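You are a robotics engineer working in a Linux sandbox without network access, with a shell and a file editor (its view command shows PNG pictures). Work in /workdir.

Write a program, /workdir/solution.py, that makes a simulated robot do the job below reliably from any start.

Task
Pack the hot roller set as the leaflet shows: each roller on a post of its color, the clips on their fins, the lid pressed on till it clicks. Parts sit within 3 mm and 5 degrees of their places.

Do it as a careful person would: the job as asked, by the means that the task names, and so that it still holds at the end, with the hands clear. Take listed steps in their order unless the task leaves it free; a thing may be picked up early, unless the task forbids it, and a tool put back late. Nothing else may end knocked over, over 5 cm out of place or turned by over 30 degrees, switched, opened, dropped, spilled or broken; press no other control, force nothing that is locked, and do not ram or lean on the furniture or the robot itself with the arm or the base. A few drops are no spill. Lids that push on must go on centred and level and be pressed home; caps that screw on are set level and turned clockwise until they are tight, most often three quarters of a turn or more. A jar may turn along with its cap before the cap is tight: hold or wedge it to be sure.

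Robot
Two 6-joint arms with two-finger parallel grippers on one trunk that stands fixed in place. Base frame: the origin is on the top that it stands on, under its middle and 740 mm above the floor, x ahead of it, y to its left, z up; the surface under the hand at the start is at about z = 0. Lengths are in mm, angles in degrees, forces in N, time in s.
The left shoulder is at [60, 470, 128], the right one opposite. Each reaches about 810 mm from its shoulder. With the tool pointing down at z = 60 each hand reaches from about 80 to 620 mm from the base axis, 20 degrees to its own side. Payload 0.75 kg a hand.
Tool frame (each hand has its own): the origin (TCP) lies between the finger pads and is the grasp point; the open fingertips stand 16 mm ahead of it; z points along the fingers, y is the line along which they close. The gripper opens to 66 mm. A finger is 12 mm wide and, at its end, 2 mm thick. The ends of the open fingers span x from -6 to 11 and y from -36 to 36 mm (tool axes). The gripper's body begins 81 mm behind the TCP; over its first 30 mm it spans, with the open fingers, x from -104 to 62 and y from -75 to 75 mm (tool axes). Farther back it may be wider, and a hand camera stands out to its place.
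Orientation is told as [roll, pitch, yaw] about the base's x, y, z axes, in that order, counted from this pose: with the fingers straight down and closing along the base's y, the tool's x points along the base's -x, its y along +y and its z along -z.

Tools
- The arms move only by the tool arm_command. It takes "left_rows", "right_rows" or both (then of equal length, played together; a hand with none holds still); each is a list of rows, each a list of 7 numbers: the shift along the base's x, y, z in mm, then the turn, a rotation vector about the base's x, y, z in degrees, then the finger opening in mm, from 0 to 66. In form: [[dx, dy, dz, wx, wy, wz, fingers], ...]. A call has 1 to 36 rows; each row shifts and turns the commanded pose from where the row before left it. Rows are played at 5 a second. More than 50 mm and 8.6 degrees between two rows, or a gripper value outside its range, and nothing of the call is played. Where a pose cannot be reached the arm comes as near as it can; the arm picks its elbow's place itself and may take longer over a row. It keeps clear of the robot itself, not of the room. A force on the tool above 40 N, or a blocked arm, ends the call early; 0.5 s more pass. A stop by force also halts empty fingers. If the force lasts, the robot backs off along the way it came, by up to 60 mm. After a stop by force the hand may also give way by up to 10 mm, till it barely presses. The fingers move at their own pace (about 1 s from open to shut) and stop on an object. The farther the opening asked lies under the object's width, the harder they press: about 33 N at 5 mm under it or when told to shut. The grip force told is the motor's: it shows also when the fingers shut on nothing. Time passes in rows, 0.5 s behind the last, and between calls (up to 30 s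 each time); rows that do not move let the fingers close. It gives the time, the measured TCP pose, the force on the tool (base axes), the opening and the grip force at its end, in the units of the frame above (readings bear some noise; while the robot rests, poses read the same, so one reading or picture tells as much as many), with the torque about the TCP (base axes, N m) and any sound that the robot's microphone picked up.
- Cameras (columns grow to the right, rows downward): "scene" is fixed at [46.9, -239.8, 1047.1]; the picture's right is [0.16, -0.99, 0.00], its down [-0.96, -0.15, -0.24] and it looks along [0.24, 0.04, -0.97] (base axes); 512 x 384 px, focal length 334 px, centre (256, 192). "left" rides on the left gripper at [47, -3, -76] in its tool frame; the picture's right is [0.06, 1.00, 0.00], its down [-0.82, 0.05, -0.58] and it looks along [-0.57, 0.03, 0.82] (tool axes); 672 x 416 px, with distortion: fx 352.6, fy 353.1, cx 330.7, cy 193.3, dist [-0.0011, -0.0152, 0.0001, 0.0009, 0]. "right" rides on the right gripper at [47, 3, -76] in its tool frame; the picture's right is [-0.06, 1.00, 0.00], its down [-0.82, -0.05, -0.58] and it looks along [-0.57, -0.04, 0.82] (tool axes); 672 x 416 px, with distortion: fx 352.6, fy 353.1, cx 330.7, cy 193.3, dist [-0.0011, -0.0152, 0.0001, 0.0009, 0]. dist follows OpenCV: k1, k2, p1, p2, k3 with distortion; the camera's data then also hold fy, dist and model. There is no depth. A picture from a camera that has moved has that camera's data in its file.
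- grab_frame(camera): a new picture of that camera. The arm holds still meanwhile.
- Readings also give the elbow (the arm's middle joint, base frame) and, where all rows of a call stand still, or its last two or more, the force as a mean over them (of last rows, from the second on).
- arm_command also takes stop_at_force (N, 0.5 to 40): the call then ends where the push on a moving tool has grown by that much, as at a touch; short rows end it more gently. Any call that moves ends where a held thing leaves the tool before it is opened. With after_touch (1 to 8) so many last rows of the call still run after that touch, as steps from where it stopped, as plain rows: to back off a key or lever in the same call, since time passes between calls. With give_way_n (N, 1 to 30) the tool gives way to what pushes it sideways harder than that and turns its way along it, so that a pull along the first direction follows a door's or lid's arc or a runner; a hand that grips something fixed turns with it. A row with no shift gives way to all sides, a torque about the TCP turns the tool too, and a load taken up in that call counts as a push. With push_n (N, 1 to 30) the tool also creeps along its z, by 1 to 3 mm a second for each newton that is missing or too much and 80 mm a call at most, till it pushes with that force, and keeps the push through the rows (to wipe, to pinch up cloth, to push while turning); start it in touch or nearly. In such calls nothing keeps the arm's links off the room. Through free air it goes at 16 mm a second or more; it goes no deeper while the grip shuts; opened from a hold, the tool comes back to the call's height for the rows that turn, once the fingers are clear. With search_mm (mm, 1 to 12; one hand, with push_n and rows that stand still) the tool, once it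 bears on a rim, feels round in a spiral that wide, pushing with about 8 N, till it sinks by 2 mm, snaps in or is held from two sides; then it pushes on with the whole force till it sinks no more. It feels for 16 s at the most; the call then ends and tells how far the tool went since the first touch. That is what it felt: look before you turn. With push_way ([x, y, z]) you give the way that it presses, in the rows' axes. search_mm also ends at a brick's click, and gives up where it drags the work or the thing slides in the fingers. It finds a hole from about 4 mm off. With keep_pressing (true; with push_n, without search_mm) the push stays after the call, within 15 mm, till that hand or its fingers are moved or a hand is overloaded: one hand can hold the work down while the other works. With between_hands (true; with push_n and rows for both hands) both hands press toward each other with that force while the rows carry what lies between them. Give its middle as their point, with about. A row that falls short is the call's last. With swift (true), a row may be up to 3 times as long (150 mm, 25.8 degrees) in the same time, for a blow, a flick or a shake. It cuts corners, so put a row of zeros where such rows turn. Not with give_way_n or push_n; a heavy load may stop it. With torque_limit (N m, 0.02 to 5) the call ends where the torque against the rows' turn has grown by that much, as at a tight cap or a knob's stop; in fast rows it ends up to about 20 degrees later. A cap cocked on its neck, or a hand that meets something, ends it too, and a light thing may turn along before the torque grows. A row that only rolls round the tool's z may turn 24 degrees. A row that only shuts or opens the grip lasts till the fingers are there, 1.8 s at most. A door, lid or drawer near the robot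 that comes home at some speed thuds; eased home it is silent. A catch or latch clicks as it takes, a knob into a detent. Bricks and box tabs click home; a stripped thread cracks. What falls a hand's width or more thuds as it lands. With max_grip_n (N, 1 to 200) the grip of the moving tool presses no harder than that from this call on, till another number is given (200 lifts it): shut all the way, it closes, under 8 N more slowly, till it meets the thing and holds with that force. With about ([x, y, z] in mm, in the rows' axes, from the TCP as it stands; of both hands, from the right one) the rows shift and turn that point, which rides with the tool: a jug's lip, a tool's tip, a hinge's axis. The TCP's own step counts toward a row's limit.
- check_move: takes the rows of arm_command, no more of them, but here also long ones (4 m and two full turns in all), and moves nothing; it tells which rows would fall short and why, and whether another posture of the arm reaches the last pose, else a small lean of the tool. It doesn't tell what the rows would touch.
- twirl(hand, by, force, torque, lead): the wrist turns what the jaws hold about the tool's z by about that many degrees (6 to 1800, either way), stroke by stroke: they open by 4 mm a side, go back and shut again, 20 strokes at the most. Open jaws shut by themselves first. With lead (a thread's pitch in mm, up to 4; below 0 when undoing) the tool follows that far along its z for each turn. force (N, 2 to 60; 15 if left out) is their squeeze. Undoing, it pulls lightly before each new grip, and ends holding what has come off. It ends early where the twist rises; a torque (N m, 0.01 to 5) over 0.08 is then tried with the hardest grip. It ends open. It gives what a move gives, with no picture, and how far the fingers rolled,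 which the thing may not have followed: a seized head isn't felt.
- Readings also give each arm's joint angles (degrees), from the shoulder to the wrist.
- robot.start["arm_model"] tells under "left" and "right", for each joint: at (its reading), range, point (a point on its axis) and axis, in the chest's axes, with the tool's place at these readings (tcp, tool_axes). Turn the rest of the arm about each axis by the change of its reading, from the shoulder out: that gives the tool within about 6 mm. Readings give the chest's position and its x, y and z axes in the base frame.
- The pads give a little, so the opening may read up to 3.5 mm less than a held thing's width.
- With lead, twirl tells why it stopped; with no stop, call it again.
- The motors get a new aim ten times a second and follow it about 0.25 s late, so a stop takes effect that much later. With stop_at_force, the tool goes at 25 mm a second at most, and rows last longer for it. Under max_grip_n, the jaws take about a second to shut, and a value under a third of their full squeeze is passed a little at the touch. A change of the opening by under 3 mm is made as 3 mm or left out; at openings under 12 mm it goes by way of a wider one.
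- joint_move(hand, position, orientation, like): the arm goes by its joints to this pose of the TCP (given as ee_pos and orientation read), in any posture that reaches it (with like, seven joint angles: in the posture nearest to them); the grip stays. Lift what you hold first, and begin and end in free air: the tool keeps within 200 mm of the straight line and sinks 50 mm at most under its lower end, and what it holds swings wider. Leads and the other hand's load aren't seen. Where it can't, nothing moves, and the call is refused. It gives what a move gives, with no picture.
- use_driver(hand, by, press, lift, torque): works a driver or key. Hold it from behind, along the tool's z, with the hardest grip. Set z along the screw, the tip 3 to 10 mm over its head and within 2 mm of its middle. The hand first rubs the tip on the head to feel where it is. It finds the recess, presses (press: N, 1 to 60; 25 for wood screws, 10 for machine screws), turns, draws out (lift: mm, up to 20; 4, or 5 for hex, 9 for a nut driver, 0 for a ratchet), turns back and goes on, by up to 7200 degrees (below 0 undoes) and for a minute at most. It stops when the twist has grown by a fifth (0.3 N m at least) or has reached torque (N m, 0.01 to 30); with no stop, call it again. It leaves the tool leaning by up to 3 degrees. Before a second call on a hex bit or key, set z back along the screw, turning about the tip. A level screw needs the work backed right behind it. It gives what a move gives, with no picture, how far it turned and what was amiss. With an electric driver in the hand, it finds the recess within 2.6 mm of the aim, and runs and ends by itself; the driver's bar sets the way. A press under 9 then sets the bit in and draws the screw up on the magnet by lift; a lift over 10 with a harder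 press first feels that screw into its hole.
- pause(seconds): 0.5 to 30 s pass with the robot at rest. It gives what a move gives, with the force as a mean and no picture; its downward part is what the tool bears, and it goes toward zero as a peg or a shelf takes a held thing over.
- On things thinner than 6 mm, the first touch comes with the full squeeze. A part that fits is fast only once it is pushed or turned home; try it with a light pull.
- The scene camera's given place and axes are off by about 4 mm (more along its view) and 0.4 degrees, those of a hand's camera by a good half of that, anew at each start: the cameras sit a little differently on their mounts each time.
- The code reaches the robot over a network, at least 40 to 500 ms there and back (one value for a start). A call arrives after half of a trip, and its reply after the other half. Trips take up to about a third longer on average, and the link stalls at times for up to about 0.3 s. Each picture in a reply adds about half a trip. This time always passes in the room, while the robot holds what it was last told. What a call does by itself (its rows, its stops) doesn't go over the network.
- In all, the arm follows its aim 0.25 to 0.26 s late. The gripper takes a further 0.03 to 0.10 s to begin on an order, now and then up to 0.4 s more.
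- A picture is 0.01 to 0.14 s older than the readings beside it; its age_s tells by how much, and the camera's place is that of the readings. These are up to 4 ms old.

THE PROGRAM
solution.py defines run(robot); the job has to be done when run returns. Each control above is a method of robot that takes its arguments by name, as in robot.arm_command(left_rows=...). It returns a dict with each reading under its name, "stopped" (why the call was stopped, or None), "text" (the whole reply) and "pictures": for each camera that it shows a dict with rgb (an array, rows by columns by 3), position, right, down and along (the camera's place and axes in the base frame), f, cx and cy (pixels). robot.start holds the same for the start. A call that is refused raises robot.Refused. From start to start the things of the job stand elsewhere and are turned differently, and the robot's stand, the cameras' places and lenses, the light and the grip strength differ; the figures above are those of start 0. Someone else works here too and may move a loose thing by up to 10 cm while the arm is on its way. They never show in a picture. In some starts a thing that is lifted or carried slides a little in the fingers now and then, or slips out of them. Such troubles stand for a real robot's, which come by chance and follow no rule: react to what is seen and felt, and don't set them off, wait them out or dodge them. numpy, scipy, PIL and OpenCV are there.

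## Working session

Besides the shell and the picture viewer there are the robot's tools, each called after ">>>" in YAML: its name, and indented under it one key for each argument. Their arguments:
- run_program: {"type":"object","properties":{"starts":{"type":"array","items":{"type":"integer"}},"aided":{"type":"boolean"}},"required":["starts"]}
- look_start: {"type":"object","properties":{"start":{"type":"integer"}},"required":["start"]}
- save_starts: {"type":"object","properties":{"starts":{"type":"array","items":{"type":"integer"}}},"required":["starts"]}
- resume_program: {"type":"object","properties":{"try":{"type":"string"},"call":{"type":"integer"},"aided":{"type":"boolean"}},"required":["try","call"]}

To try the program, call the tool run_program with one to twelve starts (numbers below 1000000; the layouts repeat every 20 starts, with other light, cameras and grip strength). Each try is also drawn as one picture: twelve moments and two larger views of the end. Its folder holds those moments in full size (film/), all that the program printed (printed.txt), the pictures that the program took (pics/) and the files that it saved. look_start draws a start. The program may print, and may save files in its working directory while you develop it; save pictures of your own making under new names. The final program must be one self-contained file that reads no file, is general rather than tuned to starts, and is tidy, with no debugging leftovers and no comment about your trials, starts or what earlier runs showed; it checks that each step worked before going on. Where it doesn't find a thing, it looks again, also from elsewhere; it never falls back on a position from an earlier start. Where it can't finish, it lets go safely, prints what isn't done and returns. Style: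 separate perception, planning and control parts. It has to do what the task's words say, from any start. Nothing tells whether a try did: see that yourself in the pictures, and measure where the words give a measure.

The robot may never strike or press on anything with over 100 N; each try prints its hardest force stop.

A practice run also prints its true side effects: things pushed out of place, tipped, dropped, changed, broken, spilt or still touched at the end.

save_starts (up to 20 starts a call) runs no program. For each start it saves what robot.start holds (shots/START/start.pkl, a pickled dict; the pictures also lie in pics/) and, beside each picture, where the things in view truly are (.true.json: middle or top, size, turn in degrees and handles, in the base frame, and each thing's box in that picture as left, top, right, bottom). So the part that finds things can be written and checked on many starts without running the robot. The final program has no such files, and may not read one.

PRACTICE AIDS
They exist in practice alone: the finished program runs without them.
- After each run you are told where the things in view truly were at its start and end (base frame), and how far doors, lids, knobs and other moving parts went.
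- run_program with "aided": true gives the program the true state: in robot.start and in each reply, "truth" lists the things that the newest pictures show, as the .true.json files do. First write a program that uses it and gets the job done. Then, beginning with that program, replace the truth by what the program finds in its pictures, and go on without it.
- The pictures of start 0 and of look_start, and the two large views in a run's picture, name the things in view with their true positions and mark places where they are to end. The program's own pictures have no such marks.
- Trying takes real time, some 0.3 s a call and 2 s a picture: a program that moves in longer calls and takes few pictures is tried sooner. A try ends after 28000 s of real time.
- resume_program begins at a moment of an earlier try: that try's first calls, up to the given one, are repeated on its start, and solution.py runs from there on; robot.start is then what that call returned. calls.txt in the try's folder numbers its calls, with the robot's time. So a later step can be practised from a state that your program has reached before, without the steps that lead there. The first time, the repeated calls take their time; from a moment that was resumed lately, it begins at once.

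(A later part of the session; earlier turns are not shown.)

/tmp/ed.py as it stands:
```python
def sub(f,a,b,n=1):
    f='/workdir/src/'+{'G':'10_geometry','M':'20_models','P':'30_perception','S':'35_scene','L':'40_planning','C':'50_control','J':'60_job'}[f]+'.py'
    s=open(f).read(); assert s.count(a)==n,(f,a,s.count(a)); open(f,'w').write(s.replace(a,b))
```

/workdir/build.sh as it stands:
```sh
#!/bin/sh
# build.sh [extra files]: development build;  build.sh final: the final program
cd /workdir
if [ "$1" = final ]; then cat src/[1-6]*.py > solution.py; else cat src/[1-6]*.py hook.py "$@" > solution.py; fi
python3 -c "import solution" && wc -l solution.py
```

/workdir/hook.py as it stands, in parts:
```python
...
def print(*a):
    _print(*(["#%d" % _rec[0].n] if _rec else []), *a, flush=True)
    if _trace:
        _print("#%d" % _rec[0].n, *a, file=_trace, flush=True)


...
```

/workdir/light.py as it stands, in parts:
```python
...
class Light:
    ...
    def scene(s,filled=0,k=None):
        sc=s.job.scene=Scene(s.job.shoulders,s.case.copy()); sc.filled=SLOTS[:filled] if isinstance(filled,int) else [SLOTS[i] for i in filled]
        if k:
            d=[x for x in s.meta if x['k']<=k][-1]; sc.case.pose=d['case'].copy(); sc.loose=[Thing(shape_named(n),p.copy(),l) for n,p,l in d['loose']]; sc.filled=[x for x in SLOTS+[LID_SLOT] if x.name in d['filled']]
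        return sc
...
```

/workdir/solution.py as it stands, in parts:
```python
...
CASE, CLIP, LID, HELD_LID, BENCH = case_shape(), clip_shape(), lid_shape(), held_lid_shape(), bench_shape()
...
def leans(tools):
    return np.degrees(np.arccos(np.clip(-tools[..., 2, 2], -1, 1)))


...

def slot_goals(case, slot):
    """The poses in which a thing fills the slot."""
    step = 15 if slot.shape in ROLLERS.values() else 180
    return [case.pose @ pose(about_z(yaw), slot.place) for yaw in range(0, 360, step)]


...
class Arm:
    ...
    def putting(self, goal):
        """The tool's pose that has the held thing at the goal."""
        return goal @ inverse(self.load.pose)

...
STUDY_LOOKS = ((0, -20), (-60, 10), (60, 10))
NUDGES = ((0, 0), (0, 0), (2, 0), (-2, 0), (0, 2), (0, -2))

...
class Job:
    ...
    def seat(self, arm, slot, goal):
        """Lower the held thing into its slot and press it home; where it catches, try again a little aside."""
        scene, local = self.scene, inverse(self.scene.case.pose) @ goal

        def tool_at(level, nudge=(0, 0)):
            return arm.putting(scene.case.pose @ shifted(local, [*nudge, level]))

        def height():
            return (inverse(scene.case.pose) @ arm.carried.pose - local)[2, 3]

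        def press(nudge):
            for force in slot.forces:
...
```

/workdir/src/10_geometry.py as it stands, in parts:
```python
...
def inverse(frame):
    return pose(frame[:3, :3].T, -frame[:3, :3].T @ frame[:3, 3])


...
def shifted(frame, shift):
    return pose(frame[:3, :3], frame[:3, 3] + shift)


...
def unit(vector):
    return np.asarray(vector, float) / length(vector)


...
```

>>> resume_program:
  try: "019_start178"
  call: 389
  aided: true

```text
start 178: the program ran to its end; ended at 988 s after 325 calls; force stops 0; side effects: hr lid is still touched; picture: runs/032_start178/film.png
truly, at the start (base frame, mm): large hot roller middle [379.0, -277.0, 41.0], turned 58.0 degrees; large hot roller middle [501.0, -324.0, 42.0], turned 117.0 degrees; large hot roller middle [318.0, -308.0, 41.0], turned 13.0 degrees; medium hot roller middle [368.0, -363.0, 42.0], turned 6.0 degrees; medium hot roller middle [472.0, -238.0, 41.0], turned -148.0 degrees; medium hot roller middle [448.0, -190.0, 41.0], turned -8.0 degrees; small hot roller middle [430.0, -292.0, 41.0], turned 11.0 degrees; small hot roller middle [491.0, -189.0, 41.0], turned 169.0 degrees; small hot roller middle [331.0, -195.0, 41.0], turned -90.0 degrees; roller clip middle [159.0, -180.0, 11.0], turned 141.0 degrees; roller clip middle [259.0, -212.0, 28.0], turned 159.0 degrees; roller clip middle [252.0, -347.0, 29.0], turned -34.0 degrees; roller case lid middle [358.0, 205.0, 59.0], turned 0.0 degrees; lavender guest soap middle [417.0, 430.0, 19.0], turned -86.0 degrees; bamboo drain grid middle [450.0, 528.0, 19.0], turned -2.0 degrees; lavender guest soap middle [483.0, 430.0, 19.0], turned -93.0 degrees
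truly, at the end (base frame, mm): large hot roller middle [402.0, -1.0, 83.0], turned 85.0 degrees; large hot roller middle [402.0, 40.0, 83.0], turned 166.0 degrees; large hot roller middle [403.0, -43.0, 83.0], turned 49.0 degrees; medium hot roller middle [352.0, -44.0, 83.0], turned 53.0 degrees; medium hot roller middle [352.0, 40.0, 83.0], turned -121.0 degrees; medium hot roller middle [352.0, -2.0, 83.0], turned 24.0 degrees; small hot roller middle [309.0, -45.0, 83.0], turned 27.0 degrees; small hot roller middle [308.0, 39.0, 83.0], turned -160.0 degrees; small hot roller middle [308.0, -3.0, 83.0], turned -88.0 degrees; roller clip middle [311.0, -99.0, 70.0], turned 90.0 degrees; roller clip middle [359.0, -98.0, 70.0], turned 90.0 degrees; roller clip middle [408.0, -99.0, 70.0], turned -90.0 degrees; roller case lid middle [361.0, -31.0, 107.0], turned -89.0 degrees; hot roller case middle [359.0, -30.0, 52.0], turned -90.0 degrees; roller board middle [358.0, -30.0, 5.0], turned -90.0 degrees; blue guest towel middle [349.0, -551.0, 22.0], its own corners [[425.0, -649.0, 3.0], [329.0, -586.0, 3.0], [216.0, -589.0, 34.0], [401.0, -402.0, 12.0]], 31% lying open
#28 [359 -29 109] t0 est(-0.0 -0.4 13.7) y-0.1 t0.1 -> [358 -29 98] t0 est(-0.5 -0.2 2.8) y-0.2 t0.1 IN [-0.1, 0.9, -1.6] 
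#49 [360 -29 109] t0 est(1.5 -0.1 14.2) y0.0 t0.0 -> [362 -30 98] t3 est(4.4 -2.2 2.7) y1.2 t1.0 IN [1.7, 4.2, 12.7] 
#67 [357 -29 109] t0 est(-1.9 0.2 14.8) y-0.1 t0.2 -> [359 -31 101] t0 est(1.6 -4.1 7.0) y0.6 t1.5 OUT [1.1, 1.7, 6.4] 
#88 [360 -25 111] t1 est(0.4 2.7 16.2) y0.1 t0.2 -> [359 -27 101] t0 est(0.6 -0.7 7.0) y0.9 t1.7 OUT [1.5, -1.6, 5.1] 
#105 [359 -30 106] t1 est(-0.8 -1.8 10.6) y0.4 t0.1 -> [358 -31 102] t0 est(-0.6 -4.0 6.9) y0.9 t1.5 OUT [3.7, -2.9, 5.6] 
#125 [360 -27 108] t2 est(2.1 0.4 13.6) y-0.1 t0.2 -> [361 -33 102] t0 est(3.7 -7.2 7.3) y0.4 t1.9 OUT [0.5, -0.4, 5.4] 
#140 [356 -28 109] t2 est(-3.6 0.5 14.6) y0.1 t0.2 -> [357 -30 97] t2 est(-3.6 -1.5 2.8) y-0.3 t0.6 IN [1.2, 0.8, 4.2] 
#153 [360 -25 110] t1 est(0.1 2.9 15.1) y0.2 t0.2 -> [360 -27 102] t0 est(0.2 0.7 7.2) y0.7 t0.9 OUT [0.0, 2.6, 7.5] 
#164 [359 -34 109] t0 est(-0.4 -3.5 15.9) y-0.0 t0.2 -> [360 -34 102] t0 est(0.8 -5.0 7.9) y0.1 t0.5 OUT [0.5, 1.0, 7.2] 
#179 [360 -29 110] t0 est(0.8 0.4 16.3) y-0.2 t0.1 -> [362 -29 99] t2 est(3.7 -0.8 4.8) y0.8 t0.9 OUT [2.8, -1.0, 7.1] 
#196 [358 -30 109] t0 est(-1.2 0.1 15.4) y-0.1 t0.3 -> [358 -29 96] t1 est(-0.9 -0.2 2.3) y-0.0 t0.7 IN [3.4, -3.8, -1.5] 
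#208 [361 -27 105] t0 est(1.2 2.2 11.7) y-0.1 t0.2 -> [361 -28 102] t0 est(1.6 0.8 7.8) y0.0 t0.4 OUT [-0.3, 1.9, 7.3] 
#222 [358 -31 106] t0 est(-1.4 -1.2 11.5) y-0.0 t0.2 -> [358 -31 97] t2 est(-0.7 -2.9 2.9) y0.1 t0.3 IN [0.5, -1.0, 2.0] 
#234 [361 -32 110] t0 est(2.3 -3.0 15.1) y0.0 t0.4 -> [362 -32 107] t2 est(3.7 -3.8 11.7) y0.8 t1.0 OUT [1.1, 2.4, 6.0] 
#246 [357 -28 105] t0 est(-1.8 1.8 11.1) y-0.2 t0.2 -> [358 -29 97] t1 est(-1.3 1.6 3.4) y-0.1 t0.0 IN [-0.1, -0.2, -1.4] 
#257 [363 -29 110] t0 est(3.4 0.3 15.8) y0.5 t0.2 -> [364 -30 106] t2 est(6.0 -1.0 12.3) y1.3 t0.9 OUT [0.5, 2.1, 5.8] 
#276 [354 -29 110] t0 est(-4.3 0.2 16.9) y-0.3 t0.1 -> [357 -31 98] t2 est(-2.8 -3.3 4.0) y-0.2 t1.1 IN [-0.4, -1.1, 5.5] 
#299 [359 -25 103] t1 est(-0.8 4.7 9.3) y0.7 t0.4 -> [360 -26 101] t1 est(1.2 1.7 7.2) y1.4 t1.5 OUT [3.1, -0.2, 5.3] 
#324 [358 -34 109] t1 est(-1.1 -4.2 15.0) y0.2 t0.4 -> [360 -33 102] t0 est(2.2 -6.6 7.1) y0.7 t2.4 OUT [1.7, -1.5, 7.1] 
#325 the lid does not go home
#325 t 987.9 cpu 47
```

```bash
cd /workdir && cp old/src_final/* src/ && python3 - <<'E'
exec(open('/tmp/ed.py').read())
sub('L','''def slot_goals(case, slot):''','''def plan_aim(arm, goal):
    """Where to aim the held thing. A leaning hand slides outward when a lid's rim touches, so that is aimed short."""
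    short = leans(arm.putting(goal)) / 30 if arm.load.shape is LID else 0
    return shifted(goal, -short * unit(goal[:3, 3] * [1, 1, 0]))


def slot_goals(case, slot):''')
sub('J','''inverse(self.scene.case.pose) @ goal
''','''inverse(self.scene.case.pose) @ plan_aim(arm, goal)
''')
sub('J','NUDGES = ((0, 0), (0, 0), (2, 0), (-2, 0), (0, 2), (0, -2))','NUDGES = ((0, 0), (0, 0), (-2, 0), (2, 0), (0, 2), (0, -2))')
E
diff -r src old/src_final; grep -n "^def shifted" -A4 src/10_geometry.py; ./build.sh final; python3 /tmp/unused.py; awk 'length>120' solution.py | wc -l; mkdir -p old/src_final2 && cp src/* old/src_final2/
```

```text
diff -r src/40_planning.py old/src_final/40_planning.py
123,128d122
< def plan_aim(arm, goal):
<     """Where to aim the held thing. A leaning hand slides outward when a lid's rim touches, so that is aimed short."""
<     short = leans(arm.putting(goal)) / 30 if arm.load.shape is LID else 0
<     return shifted(goal, -short * unit(goal[:3, 3] * [1, 1, 0]))
< 
< 
diff -r src/60_job.py old/src_final/60_job.py
14c14
< NUDGES = ((0, 0), (0, 0), (-2, 0), (2, 0), (0, 2), (0, -2))
---
> NUDGES = ((0, 0), (0, 0), (2, 0), (-2, 0), (0, 2), (0, -2))
263c263
<         scene, local = self.scene, inverse(self.scene.case.pose) @ plan_aim(arm, goal)
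---
>         scene, local = self.scene, inverse(self.scene.case.pose) @ goal
62:def shifted(frame, shift):
63-    return pose(frame[:3, :3], frame[:3, 3] + shift)
64-
65-
66-def raised(frame, height):
2162 solution.py
unused def run
print 2116 print(f"{slot.name}: {setback}")
print 2134 print(f"On a last look, {setback}")
print 2150 print(reason)
print 2152 print("Not in place: " + ", ".join(slot.name for slot in missing) if missing else "The set is packed and shut.")
print 2160 print(f"Cannot go on: {reason}")
0
```

>>> run_program:
  starts: [272,273,274,275,276,277,278,279,280,281,283,289]

```text
start 272: the program ran to its end; ended at 556 s after 360 calls; force stops 0; side effects: none; picture: runs/033_start272/film.png
truly, at the start (base frame, mm): large hot roller middle [469.0, -209.0, 41.0], turned -128.0 degrees; large hot roller middle [344.0, -394.0, 42.0], turned 109.0 degrees; large hot roller middle [448.0, -416.0, 42.0], turned 170.0 degrees; medium hot roller middle [470.0, -314.0, 41.0], turned -82.0 degrees; medium hot roller middle [397.0, -245.0, 41.0], turned -90.0 degrees; medium hot roller middle [517.0, -395.0, 42.0], turned -144.0 degrees; small hot roller middle [394.0, -292.0, 41.0], turned -149.0 degrees; small hot roller middle [311.0, -322.0, 41.0], turned 161.0 degrees; small hot roller middle [331.0, -227.0, 41.0], turned 38.0 degrees; roller clip middle [181.0, -304.0, 24.0], turned 84.0 degrees; roller clip middle [175.0, -240.0, 23.0], turned 84.0 degrees; roller clip middle [267.0, -411.0, 29.0], turned 5.0 degrees; roller case lid middle [398.0, 198.0, 59.0], turned -84.0 degrees; hot roller case middle [358.0, -80.0, 52.0], turned -90.0 degrees; roller board middle [358.0, -80.0, 5.0], turned -90.0 degrees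; hot roller leaflet middle [644.0, -142.0, 133.0], turned -89.0 degrees
truly, at the end (base frame, mm): large hot roller middle [402.0, -10.0, 83.0], turned -108.0 degrees; large hot roller middle [402.0, -94.0, 83.0], turned -132.0 degrees; medium hot roller middle [352.0, -93.0, 83.0], turned -54.0 degrees; medium hot roller middle [353.0, -10.0, 83.0], turned -101.0 degrees; small hot roller middle [309.0, -10.0, 83.0], turned -135.0 degrees; small hot roller middle [308.0, -94.0, 83.0], turned 86.0 degrees; roller clip middle [360.0, -149.0, 70.0], turned 90.0 degrees; roller clip middle [405.0, -149.0, 70.0], turned 90.0 degrees; roller clip middle [310.0, -149.0, 70.0], turned -90.0 degrees; roller case lid middle [358.0, -80.0, 94.0], turned -89.0 degrees; blue guest towel middle [348.0, -602.0, 22.0], its own corners [[424.0, -700.0, 3.0], [329.0, -637.0, 3.0], [216.0, -639.0, 34.0], [401.0, -454.0, 13.0]], 30% lying open; bamboo drain grid middle [450.0, 478.0, 19.0], turned -2.0 degrees; lavender guest soap middle [417.0, 380.0, 19.0], turned -86.0 degrees; lavender guest soap middle [483.0, 380.0, 19.0], turned -93.0 degrees; soap board middle [563.0, 430.0, 4.0], turned -90.0 degrees; china soap dish middle [575.0, 430.0, 18.0], turned -90.0 degrees
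The set is packed and shut.

start 273: the program ran to its end; ended at 766 s after 397 calls; force stops 0; side effects: none; picture: runs/033_start273/film.png
truly, at the start (base frame, mm): large hot roller middle [461.0, -122.0, 41.0], turned 87.0 degrees; large hot roller middle [428.0, -326.0, 42.0], turned -76.0 degrees; large hot roller middle [335.0, -197.0, 41.0], turned 177.0 degrees; medium hot roller middle [481.0, -196.0, 41.0], turned 49.0 degrees; medium hot roller middle [362.0, -323.0, 42.0], turned -72.0 degrees; medium hot roller middle [497.0, -259.0, 42.0], turned -12.0 degrees; small hot roller middle [305.0, -273.0, 42.0], turned 101.0 degrees; small hot roller middle [310.0, -316.0, 42.0], turned -134.0 degrees; small hot roller middle [399.0, -131.0, 41.0], turned -34.0 degrees; roller clip middle [160.0, -156.0, 19.0], turned 153.0 degrees; roller clip middle [242.0, -219.0, 28.0], turned 23.0 degrees; roller clip middle [399.0, -201.0, 28.0], turned 84.0 degrees; roller case lid middle [402.0, 309.0, 59.0], turned 99.0 degrees; hot roller case middle [358.0, 20.0, 52.0], turned -90.0 degrees; roller board middle [358.0, 20.0, 5.0], turned -90.0 degrees; hot roller leaflet middle [642.0, 0.0, 133.0], turned -88.0 degrees
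truly, at the end (base frame, mm): large hot roller middle [402.0, 48.0, 83.0], turned 113.0 degrees; large hot roller middle [402.0, 6.0, 83.0], turned -28.0 degrees; large hot roller middle [402.0, 91.0, 83.0], turned -119.0 degrees; medium hot roller middle [352.0, 48.0, 83.0], turned 79.0 degrees; medium hot roller middle [352.0, 90.0, 83.0], turned 38.0 degrees; medium hot roller middle [352.0, 6.0, 83.0], turned 24.0 degrees; small hot roller middle [308.0, 6.0, 83.0], turned 139.0 degrees; small hot roller middle [308.0, 91.0, 83.0], turned -104.0 degrees; small hot roller middle [308.0, 48.0, 83.0], turned -16.0 degrees; roller clip middle [360.0, -48.0, 70.0], turned 90.0 degrees; roller clip middle [310.0, -49.0, 70.0], turned -90.0 degrees; roller clip middle [407.0, -49.0, 70.0], turned 90.0 degrees; roller case lid middle [358.0, 20.0, 94.0], turned 90.0 degrees; blue guest towel middle [348.0, -502.0, 22.0], its own corners [[424.0, -600.0, 3.0], [329.0, -537.0, 3.0], [216.0, -539.0, 34.0], [401.0, -354.0, 13.0]], 30% lying open; soap board middle [563.0, 530.0, 4.0], turned -90.0 degrees; bamboo towel tray middle [628.0, -480.0, 14.0], turned -90.0 degrees
The set is packed and shut.

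start 274: the program ran to its end; ended at 792 s after 448 calls; force stops 0; side effects: none; picture: runs/033_start274/film.png
truly, at the start (base frame, mm): large hot roller middle [463.0, -95.0, 41.0], turned -90.0 degrees; large hot roller middle [425.0, -214.0, 42.0], turned -9.0 degrees; large hot roller middle [490.0, -224.0, 42.0], turned -100.0 degrees; medium hot roller middle [470.0, -150.0, 41.0], turned -117.0 degrees; medium hot roller middle [458.0, -276.0, 42.0], turned 129.0 degrees; medium hot roller middle [246.0, -279.0, 42.0], turned 102.0 degrees; small hot roller middle [238.0, -234.0, 42.0], turned -60.0 degrees; small hot roller middle [397.0, -159.0, 41.0], turned -90.0 degrees; small hot roller middle [331.0, -95.0, 41.0], turned -90.0 degrees; roller clip middle [253.0, -95.0, 28.0], turned -78.0 degrees; roller clip middle [158.0, -139.0, 19.0], turned 25.0 degrees; roller clip middle [385.0, -100.0, 28.0], turned 0.0 degrees; roller case lid middle [370.0, 353.0, 59.0], turned 111.0 degrees; hot roller case middle [358.0, 70.0, 52.0], turned -90.0 degrees; roller board middle [358.0, 70.0, 5.0], turned -90.0 degrees; hot roller leaflet middle [643.0, 40.0, 133.0], turned -89.0 degrees
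truly, at the end (base frame, mm): large hot roller middle [402.0, 56.0, 83.0], turned -31.0 degrees; large hot roller middle [402.0, 140.0, 83.0], turned 55.0 degrees; large hot roller middle [402.0, 99.0, 83.0], turned -77.0 degrees; medium hot roller middle [352.0, 56.0, 83.0], turned -96.0 degrees; medium hot roller middle [352.0, 140.0, 83.0], turned -123.0 degrees; medium hot roller middle [353.0, 98.0, 83.0], turned 124.0 degrees; small hot roller middle [309.0, 56.0, 83.0], turned -53.0 degrees; small hot roller middle [308.0, 98.0, 83.0], turned -79.0 degrees; small hot roller middle [308.0, 140.0, 83.0], turned -86.0 degrees; roller clip middle [311.0, 0.0, 70.0], turned -90.0 degrees; roller clip middle [360.0, 0.0, 70.0], turned 90.0 degrees; roller clip middle [407.0, 1.0, 70.0], turned -90.0 degrees; roller case lid middle [359.0, 70.0, 94.0], turned 91.0 degrees; blue guest towel middle [348.0, -452.0, 22.0], its own corners [[424.0, -550.0, 3.0], [329.0, -487.0, 3.0], [216.0, -489.0, 34.0], [401.0, -304.0, 13.0]], 30% lying open; lavender guest soap middle [417.0, 530.0, 19.0], turned -86.0 degrees; lavender guest soap middle [483.0, 530.0, 19.0], turned -93.0 degrees
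The set is packed and shut.

start 275: the program ran to its end; ended at 558 s after 354 calls; force stops 0; side effects: none; picture: runs/033_start275/film.png
truly, at the start (base frame, mm): large hot roller middle [342.0, -262.0, 41.0], turned 114.0 degrees; large hot roller middle [544.0, -319.0, 32.0], turned -27.0 degrees; large hot roller middle [311.0, -323.0, 42.0], turned -21.0 degrees; medium hot roller middle [494.0, -259.0, 41.0], turned -105.0 degrees; medium hot roller middle [351.0, -175.0, 41.0], turned -2.0 degrees; medium hot roller middle [470.0, -319.0, 42.0], turned 70.0 degrees; small hot roller middle [364.0, -371.0, 42.0], turned -62.0 degrees; small hot roller middle [215.0, -372.0, 42.0], turned -105.0 degrees; small hot roller middle [392.0, -230.0, 41.0], turned -65.0 degrees; roller clip middle [185.0, -244.0, 25.0], turned 106.0 degrees; roller clip middle [253.0, -259.0, 28.0], turned -105.0 degrees; roller clip middle [388.0, -328.0, 29.0], turned -95.0 degrees; roller case lid middle [357.0, 278.0, 59.0], turned -168.0 degrees; lavender guest soap middle [417.0, 430.0, 19.0], turned -86.0 degrees; bamboo drain grid middle [450.0, 528.0, 19.0], turned -2.0 degrees; lavender guest soap middle [483.0, 430.0, 19.0], turned -93.0 degrees
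truly, at the end (base frame, mm): large hot roller middle [402.0, 41.0, 83.0], turned 132.0 degrees; large hot roller middle [403.0, -43.0, 83.0], turned 6.0 degrees; large hot roller middle [403.0, -1.0, 83.0], turned 7.0 degrees; medium hot roller middle [353.0, -1.0, 83.0], turned -81.0 degrees; medium hot roller middle [352.0, -44.0, 83.0], turned 19.0 degrees; medium hot roller middle [353.0, 40.0, 83.0], turned 102.0 degrees; small hot roller middle [309.0, 41.0, 83.0], turned -14.0 degrees; small hot roller middle [308.0, -44.0, 83.0], turned 135.0 degrees; small hot roller middle [308.0, -2.0, 83.0], turned -50.0 degrees; roller clip middle [310.0, -99.0, 70.0], turned 90.0 degrees; roller clip middle [408.0, -98.0, 70.0], turned -90.0 degrees; roller clip middle [359.0, -98.0, 70.0], turned -90.0 degrees; roller case lid middle [359.0, -29.0, 94.0], turned 90.0 degrees; blue guest towel middle [348.0, -552.0, 22.0], its own corners [[424.0, -650.0, 3.0], [329.0, -587.0, 3.0], [216.0, -589.0, 34.0], [401.0, -404.0, 13.0]], 30% lying open; soap board middle [563.0, 480.0, 4.0], turned -90.0 degrees; bamboo towel tray middle [628.0, -530.0, 14.0], turned -90.0 degrees
The set is packed and shut.

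start 276: the program ran to its end; ended at 648 s after 393 calls; force stops 0; side effects: none; picture: runs/033_start276/film.png
truly, at the start (base frame, mm): large hot roller middle [421.0, -128.0, 41.0], turned 5.0 degrees; large hot roller middle [390.0, -302.0, 42.0], turned -53.0 degrees; large hot roller middle [353.0, -143.0, 42.0], turned 91.0 degrees; medium hot roller middle [452.0, -280.0, 42.0], turned 6.0 degrees; medium hot roller middle [387.0, -193.0, 42.0], turned 3.0 degrees; medium hot roller middle [511.0, -289.0, 42.0], turned 79.0 degrees; small hot roller middle [496.0, -210.0, 42.0], turned 23.0 degrees; small hot roller middle [305.0, -319.0, 42.0], turned -89.0 degrees; small hot roller middle [480.0, -110.0, 41.0], turned -70.0 degrees; roller clip middle [203.0, -149.0, 29.0], turned 21.0 degrees; roller clip middle [134.0, -149.0, 19.0], turned 105.0 degrees; roller clip middle [300.0, -124.0, 28.0], turned -6.0 degrees; roller case lid middle [387.0, 313.0, 59.0], turned -13.0 degrees; hot roller case middle [358.0, 20.0, 53.0], turned -90.0 degrees; roller board middle [358.0, 20.0, 5.0], turned -90.0 degrees; hot roller leaflet middle [636.0, 15.0, 133.0], turned -89.0 degrees
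truly, at the end (base frame, mm): large hot roller middle [402.0, 48.0, 83.0], turned 28.0 degrees; large hot roller middle [402.0, 6.0, 83.0], turned -15.0 degrees; large hot roller middle [402.0, 90.0, 83.0], turned 149.0 degrees; medium hot roller middle [352.0, 91.0, 83.0], turned 101.0 degrees; medium hot roller middle [352.0, 7.0, 83.0], turned 27.0 degrees; medium hot roller middle [352.0, 48.0, 83.0], turned 111.0 degrees; small hot roller middle [308.0, 48.0, 83.0], turned 57.0 degrees; small hot roller middle [308.0, 6.0, 83.0], turned -53.0 degrees; small hot roller middle [308.0, 90.0, 83.0], turned -51.0 degrees; roller clip middle [408.0, -48.0, 70.0], turned -90.0 degrees; roller clip middle [310.0, -48.0, 70.0], turned 90.0 degrees; roller clip middle [359.0, -49.0, 70.0], turned -90.0 degrees; roller case lid middle [358.0, 20.0, 94.0], turned -90.0 degrees; blue guest towel middle [348.0, -502.0, 22.0], its own corners [[424.0, -600.0, 3.0], [329.0, -537.0, 3.0], [216.0, -539.0, 34.0], [401.0, -354.0, 13.0]], 31% lying open; lavender guest soap middle [417.0, 480.0, 19.0], turned -86.0 degrees; bamboo drain grid middle [450.0, 578.0, 19.0], turned -2.0 degrees
The set is packed and shut.

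start 277: the program ran to its end; ended at 946 s after 504 calls; force stops 0; side effects: none; picture: runs/033_start277/film.png
truly, at the start (base frame, mm): large hot roller middle [376.0, -81.0, 41.0], turned 79.0 degrees; large hot roller middle [512.0, -209.0, 41.0], turned -137.0 degrees; large hot roller middle [331.0, -159.0, 41.0], turned -90.0 degrees; medium hot roller middle [317.0, -274.0, 42.0], turned 174.0 degrees; medium hot roller middle [436.0, -172.0, 41.0], turned 124.0 degrees; medium hot roller middle [248.0, -256.0, 42.0], turned 29.0 degrees; small hot roller middle [425.0, -70.0, 41.0], turned -166.0 degrees; small hot roller middle [460.0, -233.0, 42.0], turned 120.0 degrees; roller clip middle [130.0, -139.0, 19.0], turned 63.0 degrees; roller clip middle [207.0, -97.0, 28.0], turned 6.0 degrees; roller clip middle [378.0, -272.0, 29.0], turned -104.0 degrees; roller case lid middle [358.0, 305.0, 59.0], turned 0.0 degrees; hot roller case middle [358.0, 70.0, 52.0], turned -90.0 degrees; roller board middle [358.0, 70.0, 5.0], turned -90.0 degrees; blue guest towel middle [348.0, -452.0, 22.0], its own corners [[424.0, -550.0, 3.0], [329.0, -487.0, 3.0], [217.0, -489.0, 35.0], [402.0, -304.0, 13.0]], 30% lying open; hot roller leaflet middle [645.0, 138.0, 133.0], turned -88.0 degrees
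truly, at the end (base frame, mm): large hot roller middle [402.0, 139.0, 83.0], turned 80.0 degrees; large hot roller middle [402.0, 56.0, 83.0], turned -107.0 degrees; large hot roller middle [402.0, 98.0, 83.0], turned -79.0 degrees; medium hot roller middle [352.0, 56.0, 83.0], turned -157.0 degrees; medium hot roller middle [352.0, 140.0, 83.0], turned -145.0 degrees; medium hot roller middle [352.0, 99.0, 83.0], turned 54.0 degrees; small hot roller middle [308.0, 98.0, 83.0], turned -152.0 degrees; small hot roller middle [308.0, 140.0, 83.0], turned -161.0 degrees; small hot roller middle [308.0, 56.0, 83.0], turned -122.0 degrees; roller clip middle [310.0, 1.0, 70.0], turned -90.0 degrees; roller clip middle [359.0, 1.0, 70.0], turned 90.0 degrees; roller clip middle [407.0, 1.0, 70.0], turned 90.0 degrees; roller case lid middle [358.0, 70.0, 94.0], turned -89.0 degrees; blue guest towel middle [348.0, -452.0, 22.0], its own corners [[424.0, -550.0, 3.0], [329.0, -487.0, 3.0], [216.0, -489.0, 34.0], [401.0, -304.0, 13.0]], 30% lying open; lavender guest soap middle [417.0, 530.0, 19.0], turned -86.0 degrees; lavender guest soap middle [483.0, 530.0, 19.0], turned -93.0 degrees
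lid: the lid slipped out of the hand
lid: the lid slipped out of the hand
The set is packed and shut.

start 278: the program ran to its end; ended at 652 s after 371 calls; force stops 0; side effects: none; picture: runs/033_start278/film.png
truly, at the start (base frame, mm): large hot roller middle [379.0, -277.0, 41.0], turned 58.0 degrees; large hot roller middle [501.0, -324.0, 42.0], turned 117.0 degrees; large hot roller middle [318.0, -308.0, 41.0], turned 13.0 degrees; medium hot roller middle [368.0, -363.0, 42.0], turned 6.0 degrees; medium hot roller middle [472.0, -238.0, 41.0], turned -148.0 degrees; medium hot roller middle [448.0, -190.0, 41.0], turned -8.0 degrees; small hot roller middle [430.0, -292.0, 41.0], turned 11.0 degrees; small hot roller middle [491.0, -189.0, 41.0], turned 169.0 degrees; small hot roller middle [331.0, -195.0, 41.0], turned -90.0 degrees; roller clip middle [159.0, -180.0, 11.0], turned 141.0 degrees; roller clip middle [259.0, -212.0, 28.0], turned 159.0 degrees; roller clip middle [252.0, -347.0, 29.0], turned -34.0 degrees; roller case lid middle [358.0, 205.0, 59.0], turned 0.0 degrees; hot roller case middle [358.0, -30.0, 52.0], turned -90.0 degrees; roller board middle [358.0, -30.0, 5.0], turned -90.0 degrees; hot roller leaflet middle [640.0, -50.0, 133.0], turned -90.0 degrees
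truly, at the end (base frame, mm): large hot roller middle [402.0, -2.0, 83.0], turned 93.0 degrees; large hot roller middle [402.0, 40.0, 83.0], turned 162.0 degrees; large hot roller middle [401.0, -44.0, 83.0], turned 51.0 degrees; medium hot roller middle [352.0, -2.0, 83.0], turned 58.0 degrees; medium hot roller middle [352.0, 40.0, 83.0], turned -111.0 degrees; medium hot roller middle [352.0, -44.0, 83.0], turned 25.0 degrees; small hot roller middle [307.0, -44.0, 83.0], turned 21.0 degrees; small hot roller middle [308.0, 40.0, 83.0], turned -160.0 degrees; small hot roller middle [308.0, -2.0, 83.0], turned -91.0 degrees; roller clip middle [308.0, -99.0, 70.0], turned 90.0 degrees; roller clip middle [357.0, -99.0, 70.0], turned 90.0 degrees; roller clip middle [404.0, -99.0, 70.0], turned -90.0 degrees; roller case lid middle [358.0, -30.0, 94.0], turned -90.0 degrees; blue guest towel middle [349.0, -552.0, 22.0], its own corners [[425.0, -649.0, 3.0], [329.0, -586.0, 3.0], [217.0, -589.0, 34.0], [402.0, -404.0, 13.0]], 30% lying open; lavender guest soap middle [417.0, 430.0, 19.0], turned -86.0 degrees; bamboo drain grid middle [450.0, 528.0, 19.0], turned -2.0 degrees
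The set is packed and shut.

start 279: the program ran to its end; ended at 773 s after 396 calls; force stops 0; side effects: none; picture: runs/033_start279/film.png
truly, at the start (base frame, mm): large hot roller middle [479.0, -107.0, 41.0], turned -61.0 degrees; large hot roller middle [443.0, -179.0, 41.0], turned 5.0 degrees; large hot roller middle [379.0, -218.0, 41.0], turned 172.0 degrees; medium hot roller middle [240.0, -323.0, 41.0], turned 23.0 degrees; medium hot roller middle [378.0, -324.0, 41.0], turned -102.0 degrees; medium hot roller middle [317.0, -156.0, 41.0], turned 134.0 degrees; small hot roller middle [325.0, -280.0, 41.0], turned -26.0 degrees; small hot roller middle [400.0, -172.0, 41.0], turned -5.0 degrees; small hot roller middle [494.0, -184.0, 41.0], turned -69.0 degrees; roller clip middle [249.0, -198.0, 28.0], turned 60.0 degrees; roller clip middle [253.0, -273.0, 28.0], turned -84.0 degrees; roller case lid middle [400.0, 256.0, 59.0], turned 92.0 degrees; hot roller case middle [358.0, 20.0, 52.0], turned -90.0 degrees; roller board middle [358.0, 20.0, 5.0], turned -90.0 degrees; hot roller leaflet middle [634.0, -2.0, 133.0], turned -90.0 degrees; blue guest towel middle [348.0, -502.0, 22.0], its own corners [[424.0, -600.0, 3.0], [329.0, -537.0, 3.0], [217.0, -539.0, 35.0], [402.0, -354.0, 13.0]], 30% lying open
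truly, at the end (base frame, mm): large hot roller middle [402.0, 49.0, 83.0], turned -44.0 degrees; large hot roller middle [402.0, 6.0, 83.0], turned 79.0 degrees; large hot roller middle [402.0, 91.0, 83.0], turned -131.0 degrees; medium hot roller middle [352.0, 6.0, 83.0], turned 33.0 degrees; medium hot roller middle [352.0, 48.0, 83.0], turned -75.0 degrees; medium hot roller middle [352.0, 91.0, 83.0], turned -164.0 degrees; small hot roller middle [308.0, 6.0, 83.0], turned 9.0 degrees; small hot roller middle [308.0, 48.0, 83.0], turned 23.0 degrees; small hot roller middle [308.0, 90.0, 83.0], turned -50.0 degrees; roller clip middle [312.0, -48.0, 70.0], turned 90.0 degrees; roller clip middle [359.0, -48.0, 70.0], turned 90.0 degrees; roller clip middle [408.0, -48.0, 70.0], turned -90.0 degrees; roller case lid middle [358.0, 20.0, 94.0], turned 90.0 degrees; blue guest towel middle [348.0, -501.0, 22.0], its own corners [[424.0, -600.0, 3.0], [329.0, -537.0, 3.0], [217.0, -539.0, 35.0], [400.0, -351.0, 12.0]], 31% lying open; lavender guest soap middle [417.0, 480.0, 19.0], turned -86.0 degrees; bamboo drain grid middle [450.0, 578.0, 19.0], turned -2.0 degrees
The set is packed and shut.

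start 280: the program ran to its end; ended at 786 s after 438 calls; force stops 0; side effects: none; picture: runs/033_start280/film.png
truly, at the start (base frame, mm): large hot roller middle [302.0, -202.0, 41.0], turned 36.0 degrees; large hot roller middle [386.0, -261.0, 41.0], turned -48.0 degrees; large hot roller middle [475.0, -216.0, 41.0], turned -175.0 degrees; medium hot roller middle [517.0, -307.0, 42.0], turned -155.0 degrees; medium hot roller middle [423.0, -199.0, 41.0], turned 117.0 degrees; medium hot roller middle [305.0, -374.0, 42.0], turned -90.0 degrees; small hot roller middle [166.0, -366.0, 11.0], turned 87.0 degrees; small hot roller middle [358.0, -181.0, 41.0], turned -162.0 degrees; small hot roller middle [354.0, -372.0, 42.0], turned -34.0 degrees; roller clip middle [137.0, -191.0, 19.0], turned 25.0 degrees; roller clip middle [215.0, -242.0, 28.0], turned -25.0 degrees; roller clip middle [285.0, -321.0, 29.0], turned 23.0 degrees; roller case lid middle [352.0, 191.0, 59.0], turned 179.0 degrees; lavender guest soap middle [417.0, 430.0, 19.0], turned -86.0 degrees; bamboo drain grid middle [450.0, 528.0, 19.0], turned -2.0 degrees; lavender guest soap middle [483.0, 430.0, 19.0], turned -93.0 degrees
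truly, at the end (base frame, mm): large hot roller middle [402.0, -2.0, 83.0], turned 63.0 degrees; large hot roller middle [402.0, 40.0, 83.0], turned -25.0 degrees; large hot roller middle [402.0, -44.0, 83.0], turned -119.0 degrees; medium hot roller middle [352.0, 40.0, 83.0], turned -120.0 degrees; medium hot roller middle [352.0, -2.0, 83.0], turned 132.0 degrees; medium hot roller middle [352.0, -44.0, 83.0], turned -57.0 degrees; small hot roller middle [308.0, -44.0, 83.0], turned -7.0 degrees; small hot roller middle [308.0, 39.0, 83.0], turned -145.0 degrees; small hot roller middle [308.0, -2.0, 83.0], turned -4.0 degrees; roller clip middle [405.0, -99.0, 70.0], turned -91.0 degrees; roller clip middle [310.0, -99.0, 70.0], turned -90.0 degrees; roller clip middle [358.0, -99.0, 70.0], turned -90.0 degrees; roller case lid middle [358.0, -30.0, 94.0], turned 91.0 degrees; blue guest towel middle [348.0, -552.0, 22.0], its own corners [[424.0, -650.0, 3.0], [329.0, -587.0, 3.0], [216.0, -589.0, 34.0], [401.0, -404.0, 13.0]], 30% lying open; lavender guest soap middle [417.0, 430.0, 19.0], turned -86.0 degrees; bamboo drain grid middle [450.0, 528.0, 19.0], turned -2.0 degrees
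clip 1: the clip slipped out of the hand
clip 1: the clip is no longer where it was
The set is packed and shut.

start 281: the program ran to its end; ended at 639 s after 373 calls; force stops 0; side effects: none; picture: runs/033_start281/film.png
truly, at the start (base frame, mm): large hot roller middle [460.0, -163.0, 41.0], turned -84.0 degrees; large hot roller middle [372.0, -293.0, 41.0], turned 81.0 degrees; large hot roller middle [315.0, -281.0, 41.0], turned -102.0 degrees; medium hot roller middle [425.0, -324.0, 42.0], turned -142.0 degrees; medium hot roller middle [287.0, -331.0, 42.0], turned 176.0 degrees; medium hot roller middle [492.0, -230.0, 41.0], turned -109.0 degrees; small hot roller middle [411.0, -374.0, 42.0], turned 155.0 degrees; small hot roller middle [218.0, -324.0, 42.0], turned 91.0 degrees; small hot roller middle [383.0, -183.0, 41.0], turned -58.0 degrees; roller clip middle [226.0, 83.0, 28.0], turned -7.0 degrees; roller clip middle [495.0, -300.0, 28.0], turned -155.0 degrees; roller case lid middle [375.0, 229.0, 59.0], turned 18.0 degrees; hot roller case middle [358.0, -30.0, 52.0], turned -90.0 degrees; roller board middle [358.0, -30.0, 5.0], turned -90.0 degrees; hot roller leaflet middle [643.0, -20.0, 133.0], turned -91.0 degrees
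truly, at the end (base frame, mm): large hot roller middle [401.0, 39.0, 83.0], turned -49.0 degrees; large hot roller middle [402.0, -44.0, 83.0], turned 108.0 degrees; medium hot roller middle [352.0, -44.0, 83.0], turned -80.0 degrees; medium hot roller middle [352.0, -2.0, 83.0], turned -156.0 degrees; medium hot roller middle [352.0, 39.0, 83.0], turned -80.0 degrees; small hot roller middle [307.0, -3.0, 83.0], turned -176.0 degrees; small hot roller middle [308.0, -44.0, 83.0], turned 87.0 degrees; small hot roller middle [308.0, 39.0, 83.0], turned -38.0 degrees; roller clip middle [405.0, -99.0, 70.0], turned -90.0 degrees; roller clip middle [359.0, -99.0, 70.0], turned 90.0 degrees; roller clip middle [309.0, -99.0, 70.0], turned 90.0 degrees; roller case lid middle [358.0, -30.0, 94.0], turned -90.0 degrees; blue guest towel middle [348.0, -552.0, 22.0], its own corners [[424.0, -650.0, 3.0], [329.0, -587.0, 3.0], [216.0, -589.0, 35.0], [401.0, -404.0, 13.0]], 31% lying open; lavender guest soap middle [417.0, 430.0, 19.0], turned -86.0 degrees; bamboo drain grid middle [450.0, 528.0, 19.0], turned -2.0 degrees; lavender guest soap middle [483.0, 430.0, 19.0], turned -93.0 degrees
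The set is packed and shut.

start 283: the program ran to its end; ended at 602 s after 360 calls; force stops 0; side effects: none; picture: runs/033_start283/film.png
truly, at the start (base frame, mm): large hot roller middle [322.0, -327.0, 41.0], turned -137.0 degrees; large hot roller middle [396.0, -368.0, 42.0], turned 16.0 degrees; large hot roller middle [411.0, -309.0, 41.0], turned 58.0 degrees; medium hot roller middle [444.0, -237.0, 41.0], turned 0.0 degrees; medium hot roller middle [453.0, -364.0, 42.0], turned 117.0 degrees; medium hot roller middle [513.0, -321.0, 41.0], turned 126.0 degrees; small hot roller middle [497.0, -152.0, 41.0], turned 174.0 degrees; small hot roller middle [309.0, -234.0, 41.0], turned -20.0 degrees; small hot roller middle [331.0, -195.0, 41.0], turned -90.0 degrees; roller clip middle [208.0, -201.0, 28.0], turned 17.0 degrees; roller clip middle [254.0, -223.0, 28.0], turned -7.0 degrees; roller clip middle [384.0, -243.0, 28.0], turned -134.0 degrees; roller case lid middle [363.0, 268.0, 59.0], turned 23.0 degrees; hot roller case middle [358.0, -30.0, 52.0], turned -90.0 degrees; roller board middle [358.0, -30.0, 5.0], turned -90.0 degrees; blue guest towel middle [349.0, -552.0, 22.0], its own corners [[425.0, -649.0, 3.0], [329.0, -586.0, 3.0], [217.0, -589.0, 35.0], [402.0, -404.0, 13.0]], 30% lying open
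truly, at the end (base frame, mm): large hot roller middle [402.0, 40.0, 83.0], turned -106.0 degrees; large hot roller middle [402.0, -2.0, 83.0], turned 54.0 degrees; large hot roller middle [402.0, -43.0, 83.0], turned 89.0 degrees; medium hot roller middle [352.0, -43.0, 83.0], turned 27.0 degrees; medium hot roller middle [352.0, -2.0, 83.0], turned 168.0 degrees; medium hot roller middle [352.0, 40.0, 83.0], turned 162.0 degrees; small hot roller middle [308.0, 40.0, 83.0], turned -163.0 degrees; small hot roller middle [308.0, -2.0, 83.0], turned -18.0 degrees; small hot roller middle [308.0, -44.0, 83.0], turned -89.0 degrees; roller clip middle [406.0, -99.0, 70.0], turned -90.0 degrees; roller clip middle [359.0, -98.0, 70.0], turned -90.0 degrees; roller clip middle [309.0, -99.0, 70.0], turned -90.0 degrees; roller case lid middle [358.0, -30.0, 94.0], turned -89.0 degrees; blue guest towel middle [349.0, -552.0, 22.0], its own corners [[425.0, -649.0, 3.0], [329.0, -586.0, 3.0], [217.0, -589.0, 34.0], [402.0, -404.0, 13.0]], 31% lying open; lavender guest soap middle [417.0, 430.0, 19.0], turned -86.0 degrees; bamboo drain grid middle [450.0, 528.0, 19.0], turned -2.0 degrees
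The set is packed and shut.

start 289: the program ran to its end; ended at 994 s after 546 calls; force stops 0; side effects: none; picture: runs/033_start289/film.png
truly, at the start (base frame, mm): large hot roller middle [300.0, -418.0, 42.0], turned 110.0 degrees; large hot roller middle [364.0, -371.0, 41.0], turned 10.0 degrees; large hot roller middle [366.0, -244.0, 41.0], turned -112.0 degrees; medium hot roller middle [377.0, -309.0, 41.0], turned 56.0 degrees; medium hot roller middle [464.0, -242.0, 41.0], turned -81.0 degrees; medium hot roller middle [465.0, -417.0, 42.0], turned -163.0 degrees; small hot roller middle [421.0, -248.0, 41.0], turned 164.0 degrees; small hot roller middle [216.0, -419.0, 42.0], turned 40.0 degrees; small hot roller middle [368.0, -422.0, 42.0], turned 2.0 degrees; roller clip middle [253.0, -245.0, 28.0], turned -78.0 degrees; roller clip middle [201.0, -237.0, 28.0], turned -15.0 degrees; roller clip middle [515.0, -357.0, 28.0], turned 67.0 degrees; roller case lid middle [381.0, 209.0, 59.0], turned -81.0 degrees; bamboo drain grid middle [450.0, 478.0, 19.0], turned -2.0 degrees; lavender guest soap middle [417.0, 380.0, 19.0], turned -86.0 degrees; lavender guest soap middle [483.0, 380.0, 19.0], turned -93.0 degrees
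truly, at the end (base frame, mm): large hot roller middle [395.0, -3.0, 83.0], turned 122.0 degrees; large hot roller middle [396.0, -87.0, 83.0], turned 60.0 degrees; large hot roller middle [395.0, -45.0, 83.0], turned -83.0 degrees; medium hot roller middle [346.0, -45.0, 83.0], turned 96.0 degrees; medium hot roller middle [345.0, -87.0, 83.0], turned -16.0 degrees; medium hot roller middle [346.0, -3.0, 83.0], turned -135.0 degrees; small hot roller middle [302.0, -45.0, 83.0], turned 172.0 degrees; small hot roller middle [302.0, -87.0, 83.0], turned -102.0 degrees; small hot roller middle [302.0, -3.0, 83.0], turned 44.0 degrees; roller clip middle [350.0, -142.0, 70.0], turned -90.0 degrees; roller clip middle [398.0, -142.0, 70.0], turned -90.0 degrees; roller clip middle [305.0, -142.0, 70.0], turned 90.0 degrees; roller case lid middle [352.0, -73.0, 94.0], turned 90.0 degrees; blue guest towel middle [349.0, -602.0, 22.0], its own corners [[425.0, -699.0, 3.0], [329.0, -636.0, 3.0], [217.0, -639.0, 34.0], [402.0, -454.0, 13.0]], 30% lying open; bamboo drain grid middle [450.0, 478.0, 19.0], turned -2.0 degrees; soap board middle [563.0, 430.0, 4.0], turned -90.0 degrees
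teal roller 1: the teal roller does not go home
pink roller 2: the pink roller slipped out of the hand
pink roller 2: the pink roller slipped out of the hand
pink roller 2: the pink roller slipped out of the hand
lid: the left arm was not able to get there
The set is packed and shut.
```

```bash
cd /workdir; for r in runs/033_*; do echo -n "$r: "; ls $r/pics | grep png | sort -n | awk -F'[_.]' '{s=s substr($2,1,1)} END{sub(/.*r/,"",s); print length(s), "left looks after last right"}'; done; ls runs/033_start289/pics | grep png | sort -n | tr '\n' ' ' | sed 's/.png//g; s/_right/r/g; s/_left/l/g'
```

```text
runs/033_start272: 5 left looks after last right
runs/033_start273: 5 left looks after last right
runs/033_start274: 5 left looks after last right
runs/033_start275: 5 left looks after last right
runs/033_start276: 5 left looks after last right
runs/033_start277: 22 left looks after last right
runs/033_start278: 5 left looks after last right
runs/033_start279: 5 left looks after last right
runs/033_start280: 6 left looks after last right
runs/033_start281: 5 left looks after last right
runs/033_start283: 5 left looks after last right
runs/033_start289: 14 left looks after last right
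000l 000r 000_scene 003l 006l 008l 011l 013l 016l 018l 022r 025r 027r 030r 032r 035r 037r 040r 042r 045r 049l 052r 055r 059r 066r 071r 085r 097r 100r 107r 110r 112r 116l 118l 120l 127l 132l 141l 145r 147r 149r 156r 160r 171r 174r 176r 178r 185r 189r 198r 200r 202r 204r 211r 215r 224r 226r 228r 231r 237r 241r 249r 251r 253r 255r 262r 266r 273r 276r 278r 280r 286r 290r 299r 301r 303r 305r 315r 317r 319r 321r 331r 333r 335r 339r 348r 350r 353r 355r 361r 364r 371r 373r 375r 381r 385r 394r 396r 398r 400r 407r 410r 416r 418r 420r 426r 430r 438r 440r 442r 444r 451r 455r 462r 464r 466r 468r 474r 479r 487r 489r 491r 493r 499r 504r 512r 514r 517l 519l 521l 527l 532l 541l 553l 564l 567l 574l 576l 579l 586l 590l 
```

View /workdir/runs/033_start289/film.png

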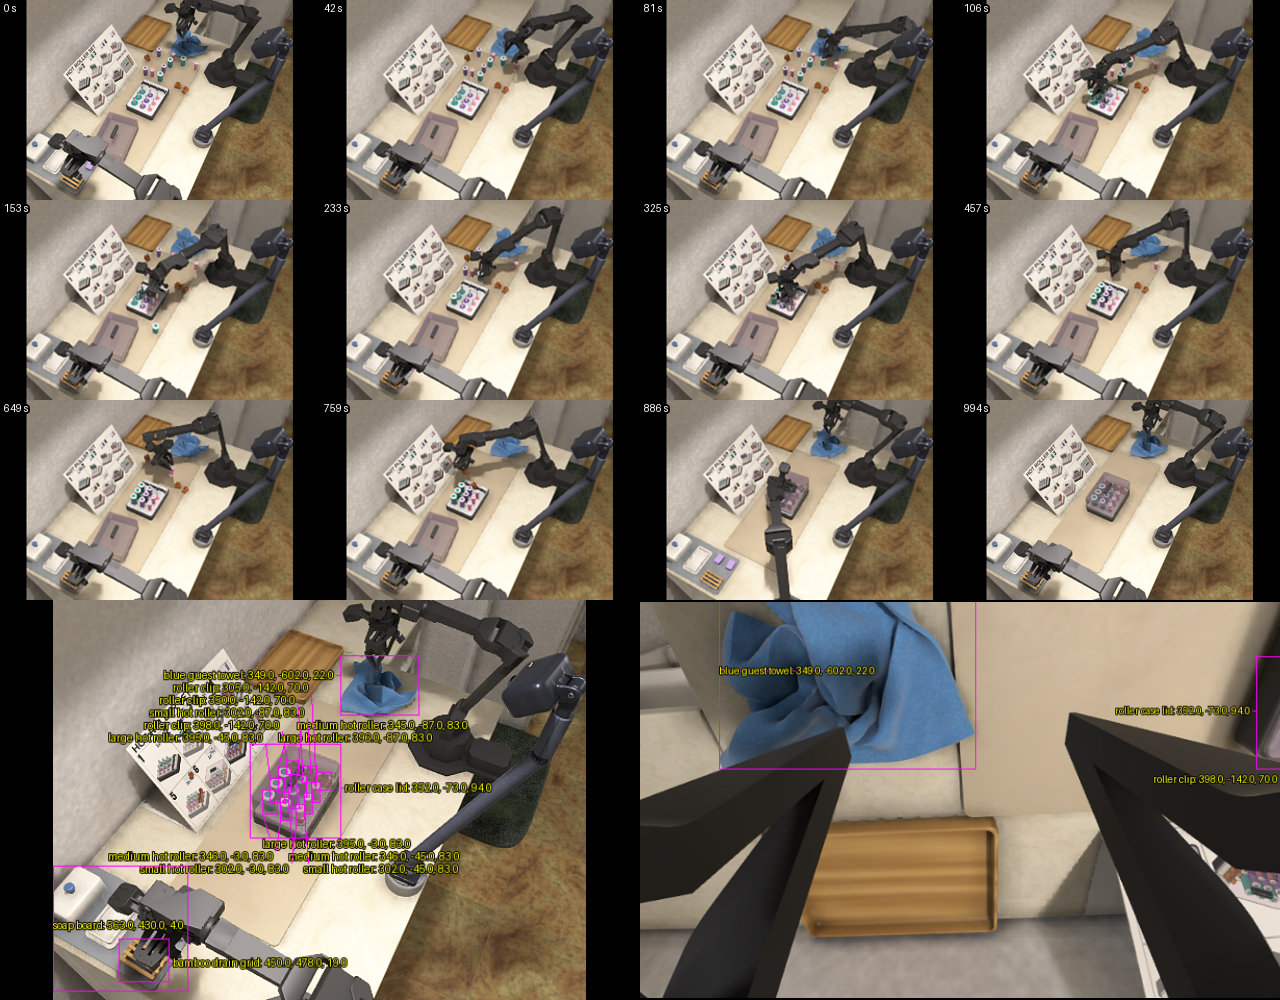

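```bash
cd /workdir && python3 -c "
from PIL import Image, ImageDraw
import json,numpy as np
ns='066_right 071_right 085_right 527_left 532_left 541_left 553_left 564_left 567_left 579_left 586_left 590_left'.split()
W=Image.new('RGB',(448*3,278*4))
for i,n in enumerate(ns):
    im=Image.open('runs/033_start289/pics/%s.png'%n).resize((448,278)).rotate(180); ImageDraw.Draw(im).text((4,4),n,fill='yellow'); W.paste(im,((i%3)*448,(i//3)*278))
    d=json.load(open('runs/033_start289/pics/%s.json'%n)); print(n,d['position'],d['along'],round(np.degrees(np.arccos(-d['along'][2]))))
W.save('/tmp/m289.png')"
```

```text
066_right [251.0, -259.7, 249.3] [0.4827, 0.7693, -0.4186] 65
071_right [363.4, -75.3, 226.1] [0.4761, 0.7675, -0.4294] 65
085_right [364.8, -75.0, 221.4] [0.4823, 0.7648, -0.4271] 65
527_left [355.5, 244.3, 276.1] [0.0539, -0.9891, -0.137] 82
532_left [354.8, 4.4, 204.7] [0.0539, -0.9853, -0.1624] 81
541_left [357.3, 3.5, 202.4] [0.0615, -0.982, -0.1786] 80
553_left [354.5, 3.3, 207.1] [0.0686, -0.9785, -0.1947] 79
564_left [504.0, 479.2, 255.4] [-0.4432, -0.8964, -0.0016] 90
567_left [431.6, 273.7, 169.2] [-0.3917, -0.8745, -0.286] 73
579_left [392.8, 210.3, 228.3] [0.0846, 0.102, -0.9912] 8
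586_left [368.5, 74.5, 340.0] [-0.0601, -0.2126, -0.9754] 13
590_left [356.9, -41.6, 262.6] [-0.0752, -0.2217, -0.9722] 14
```

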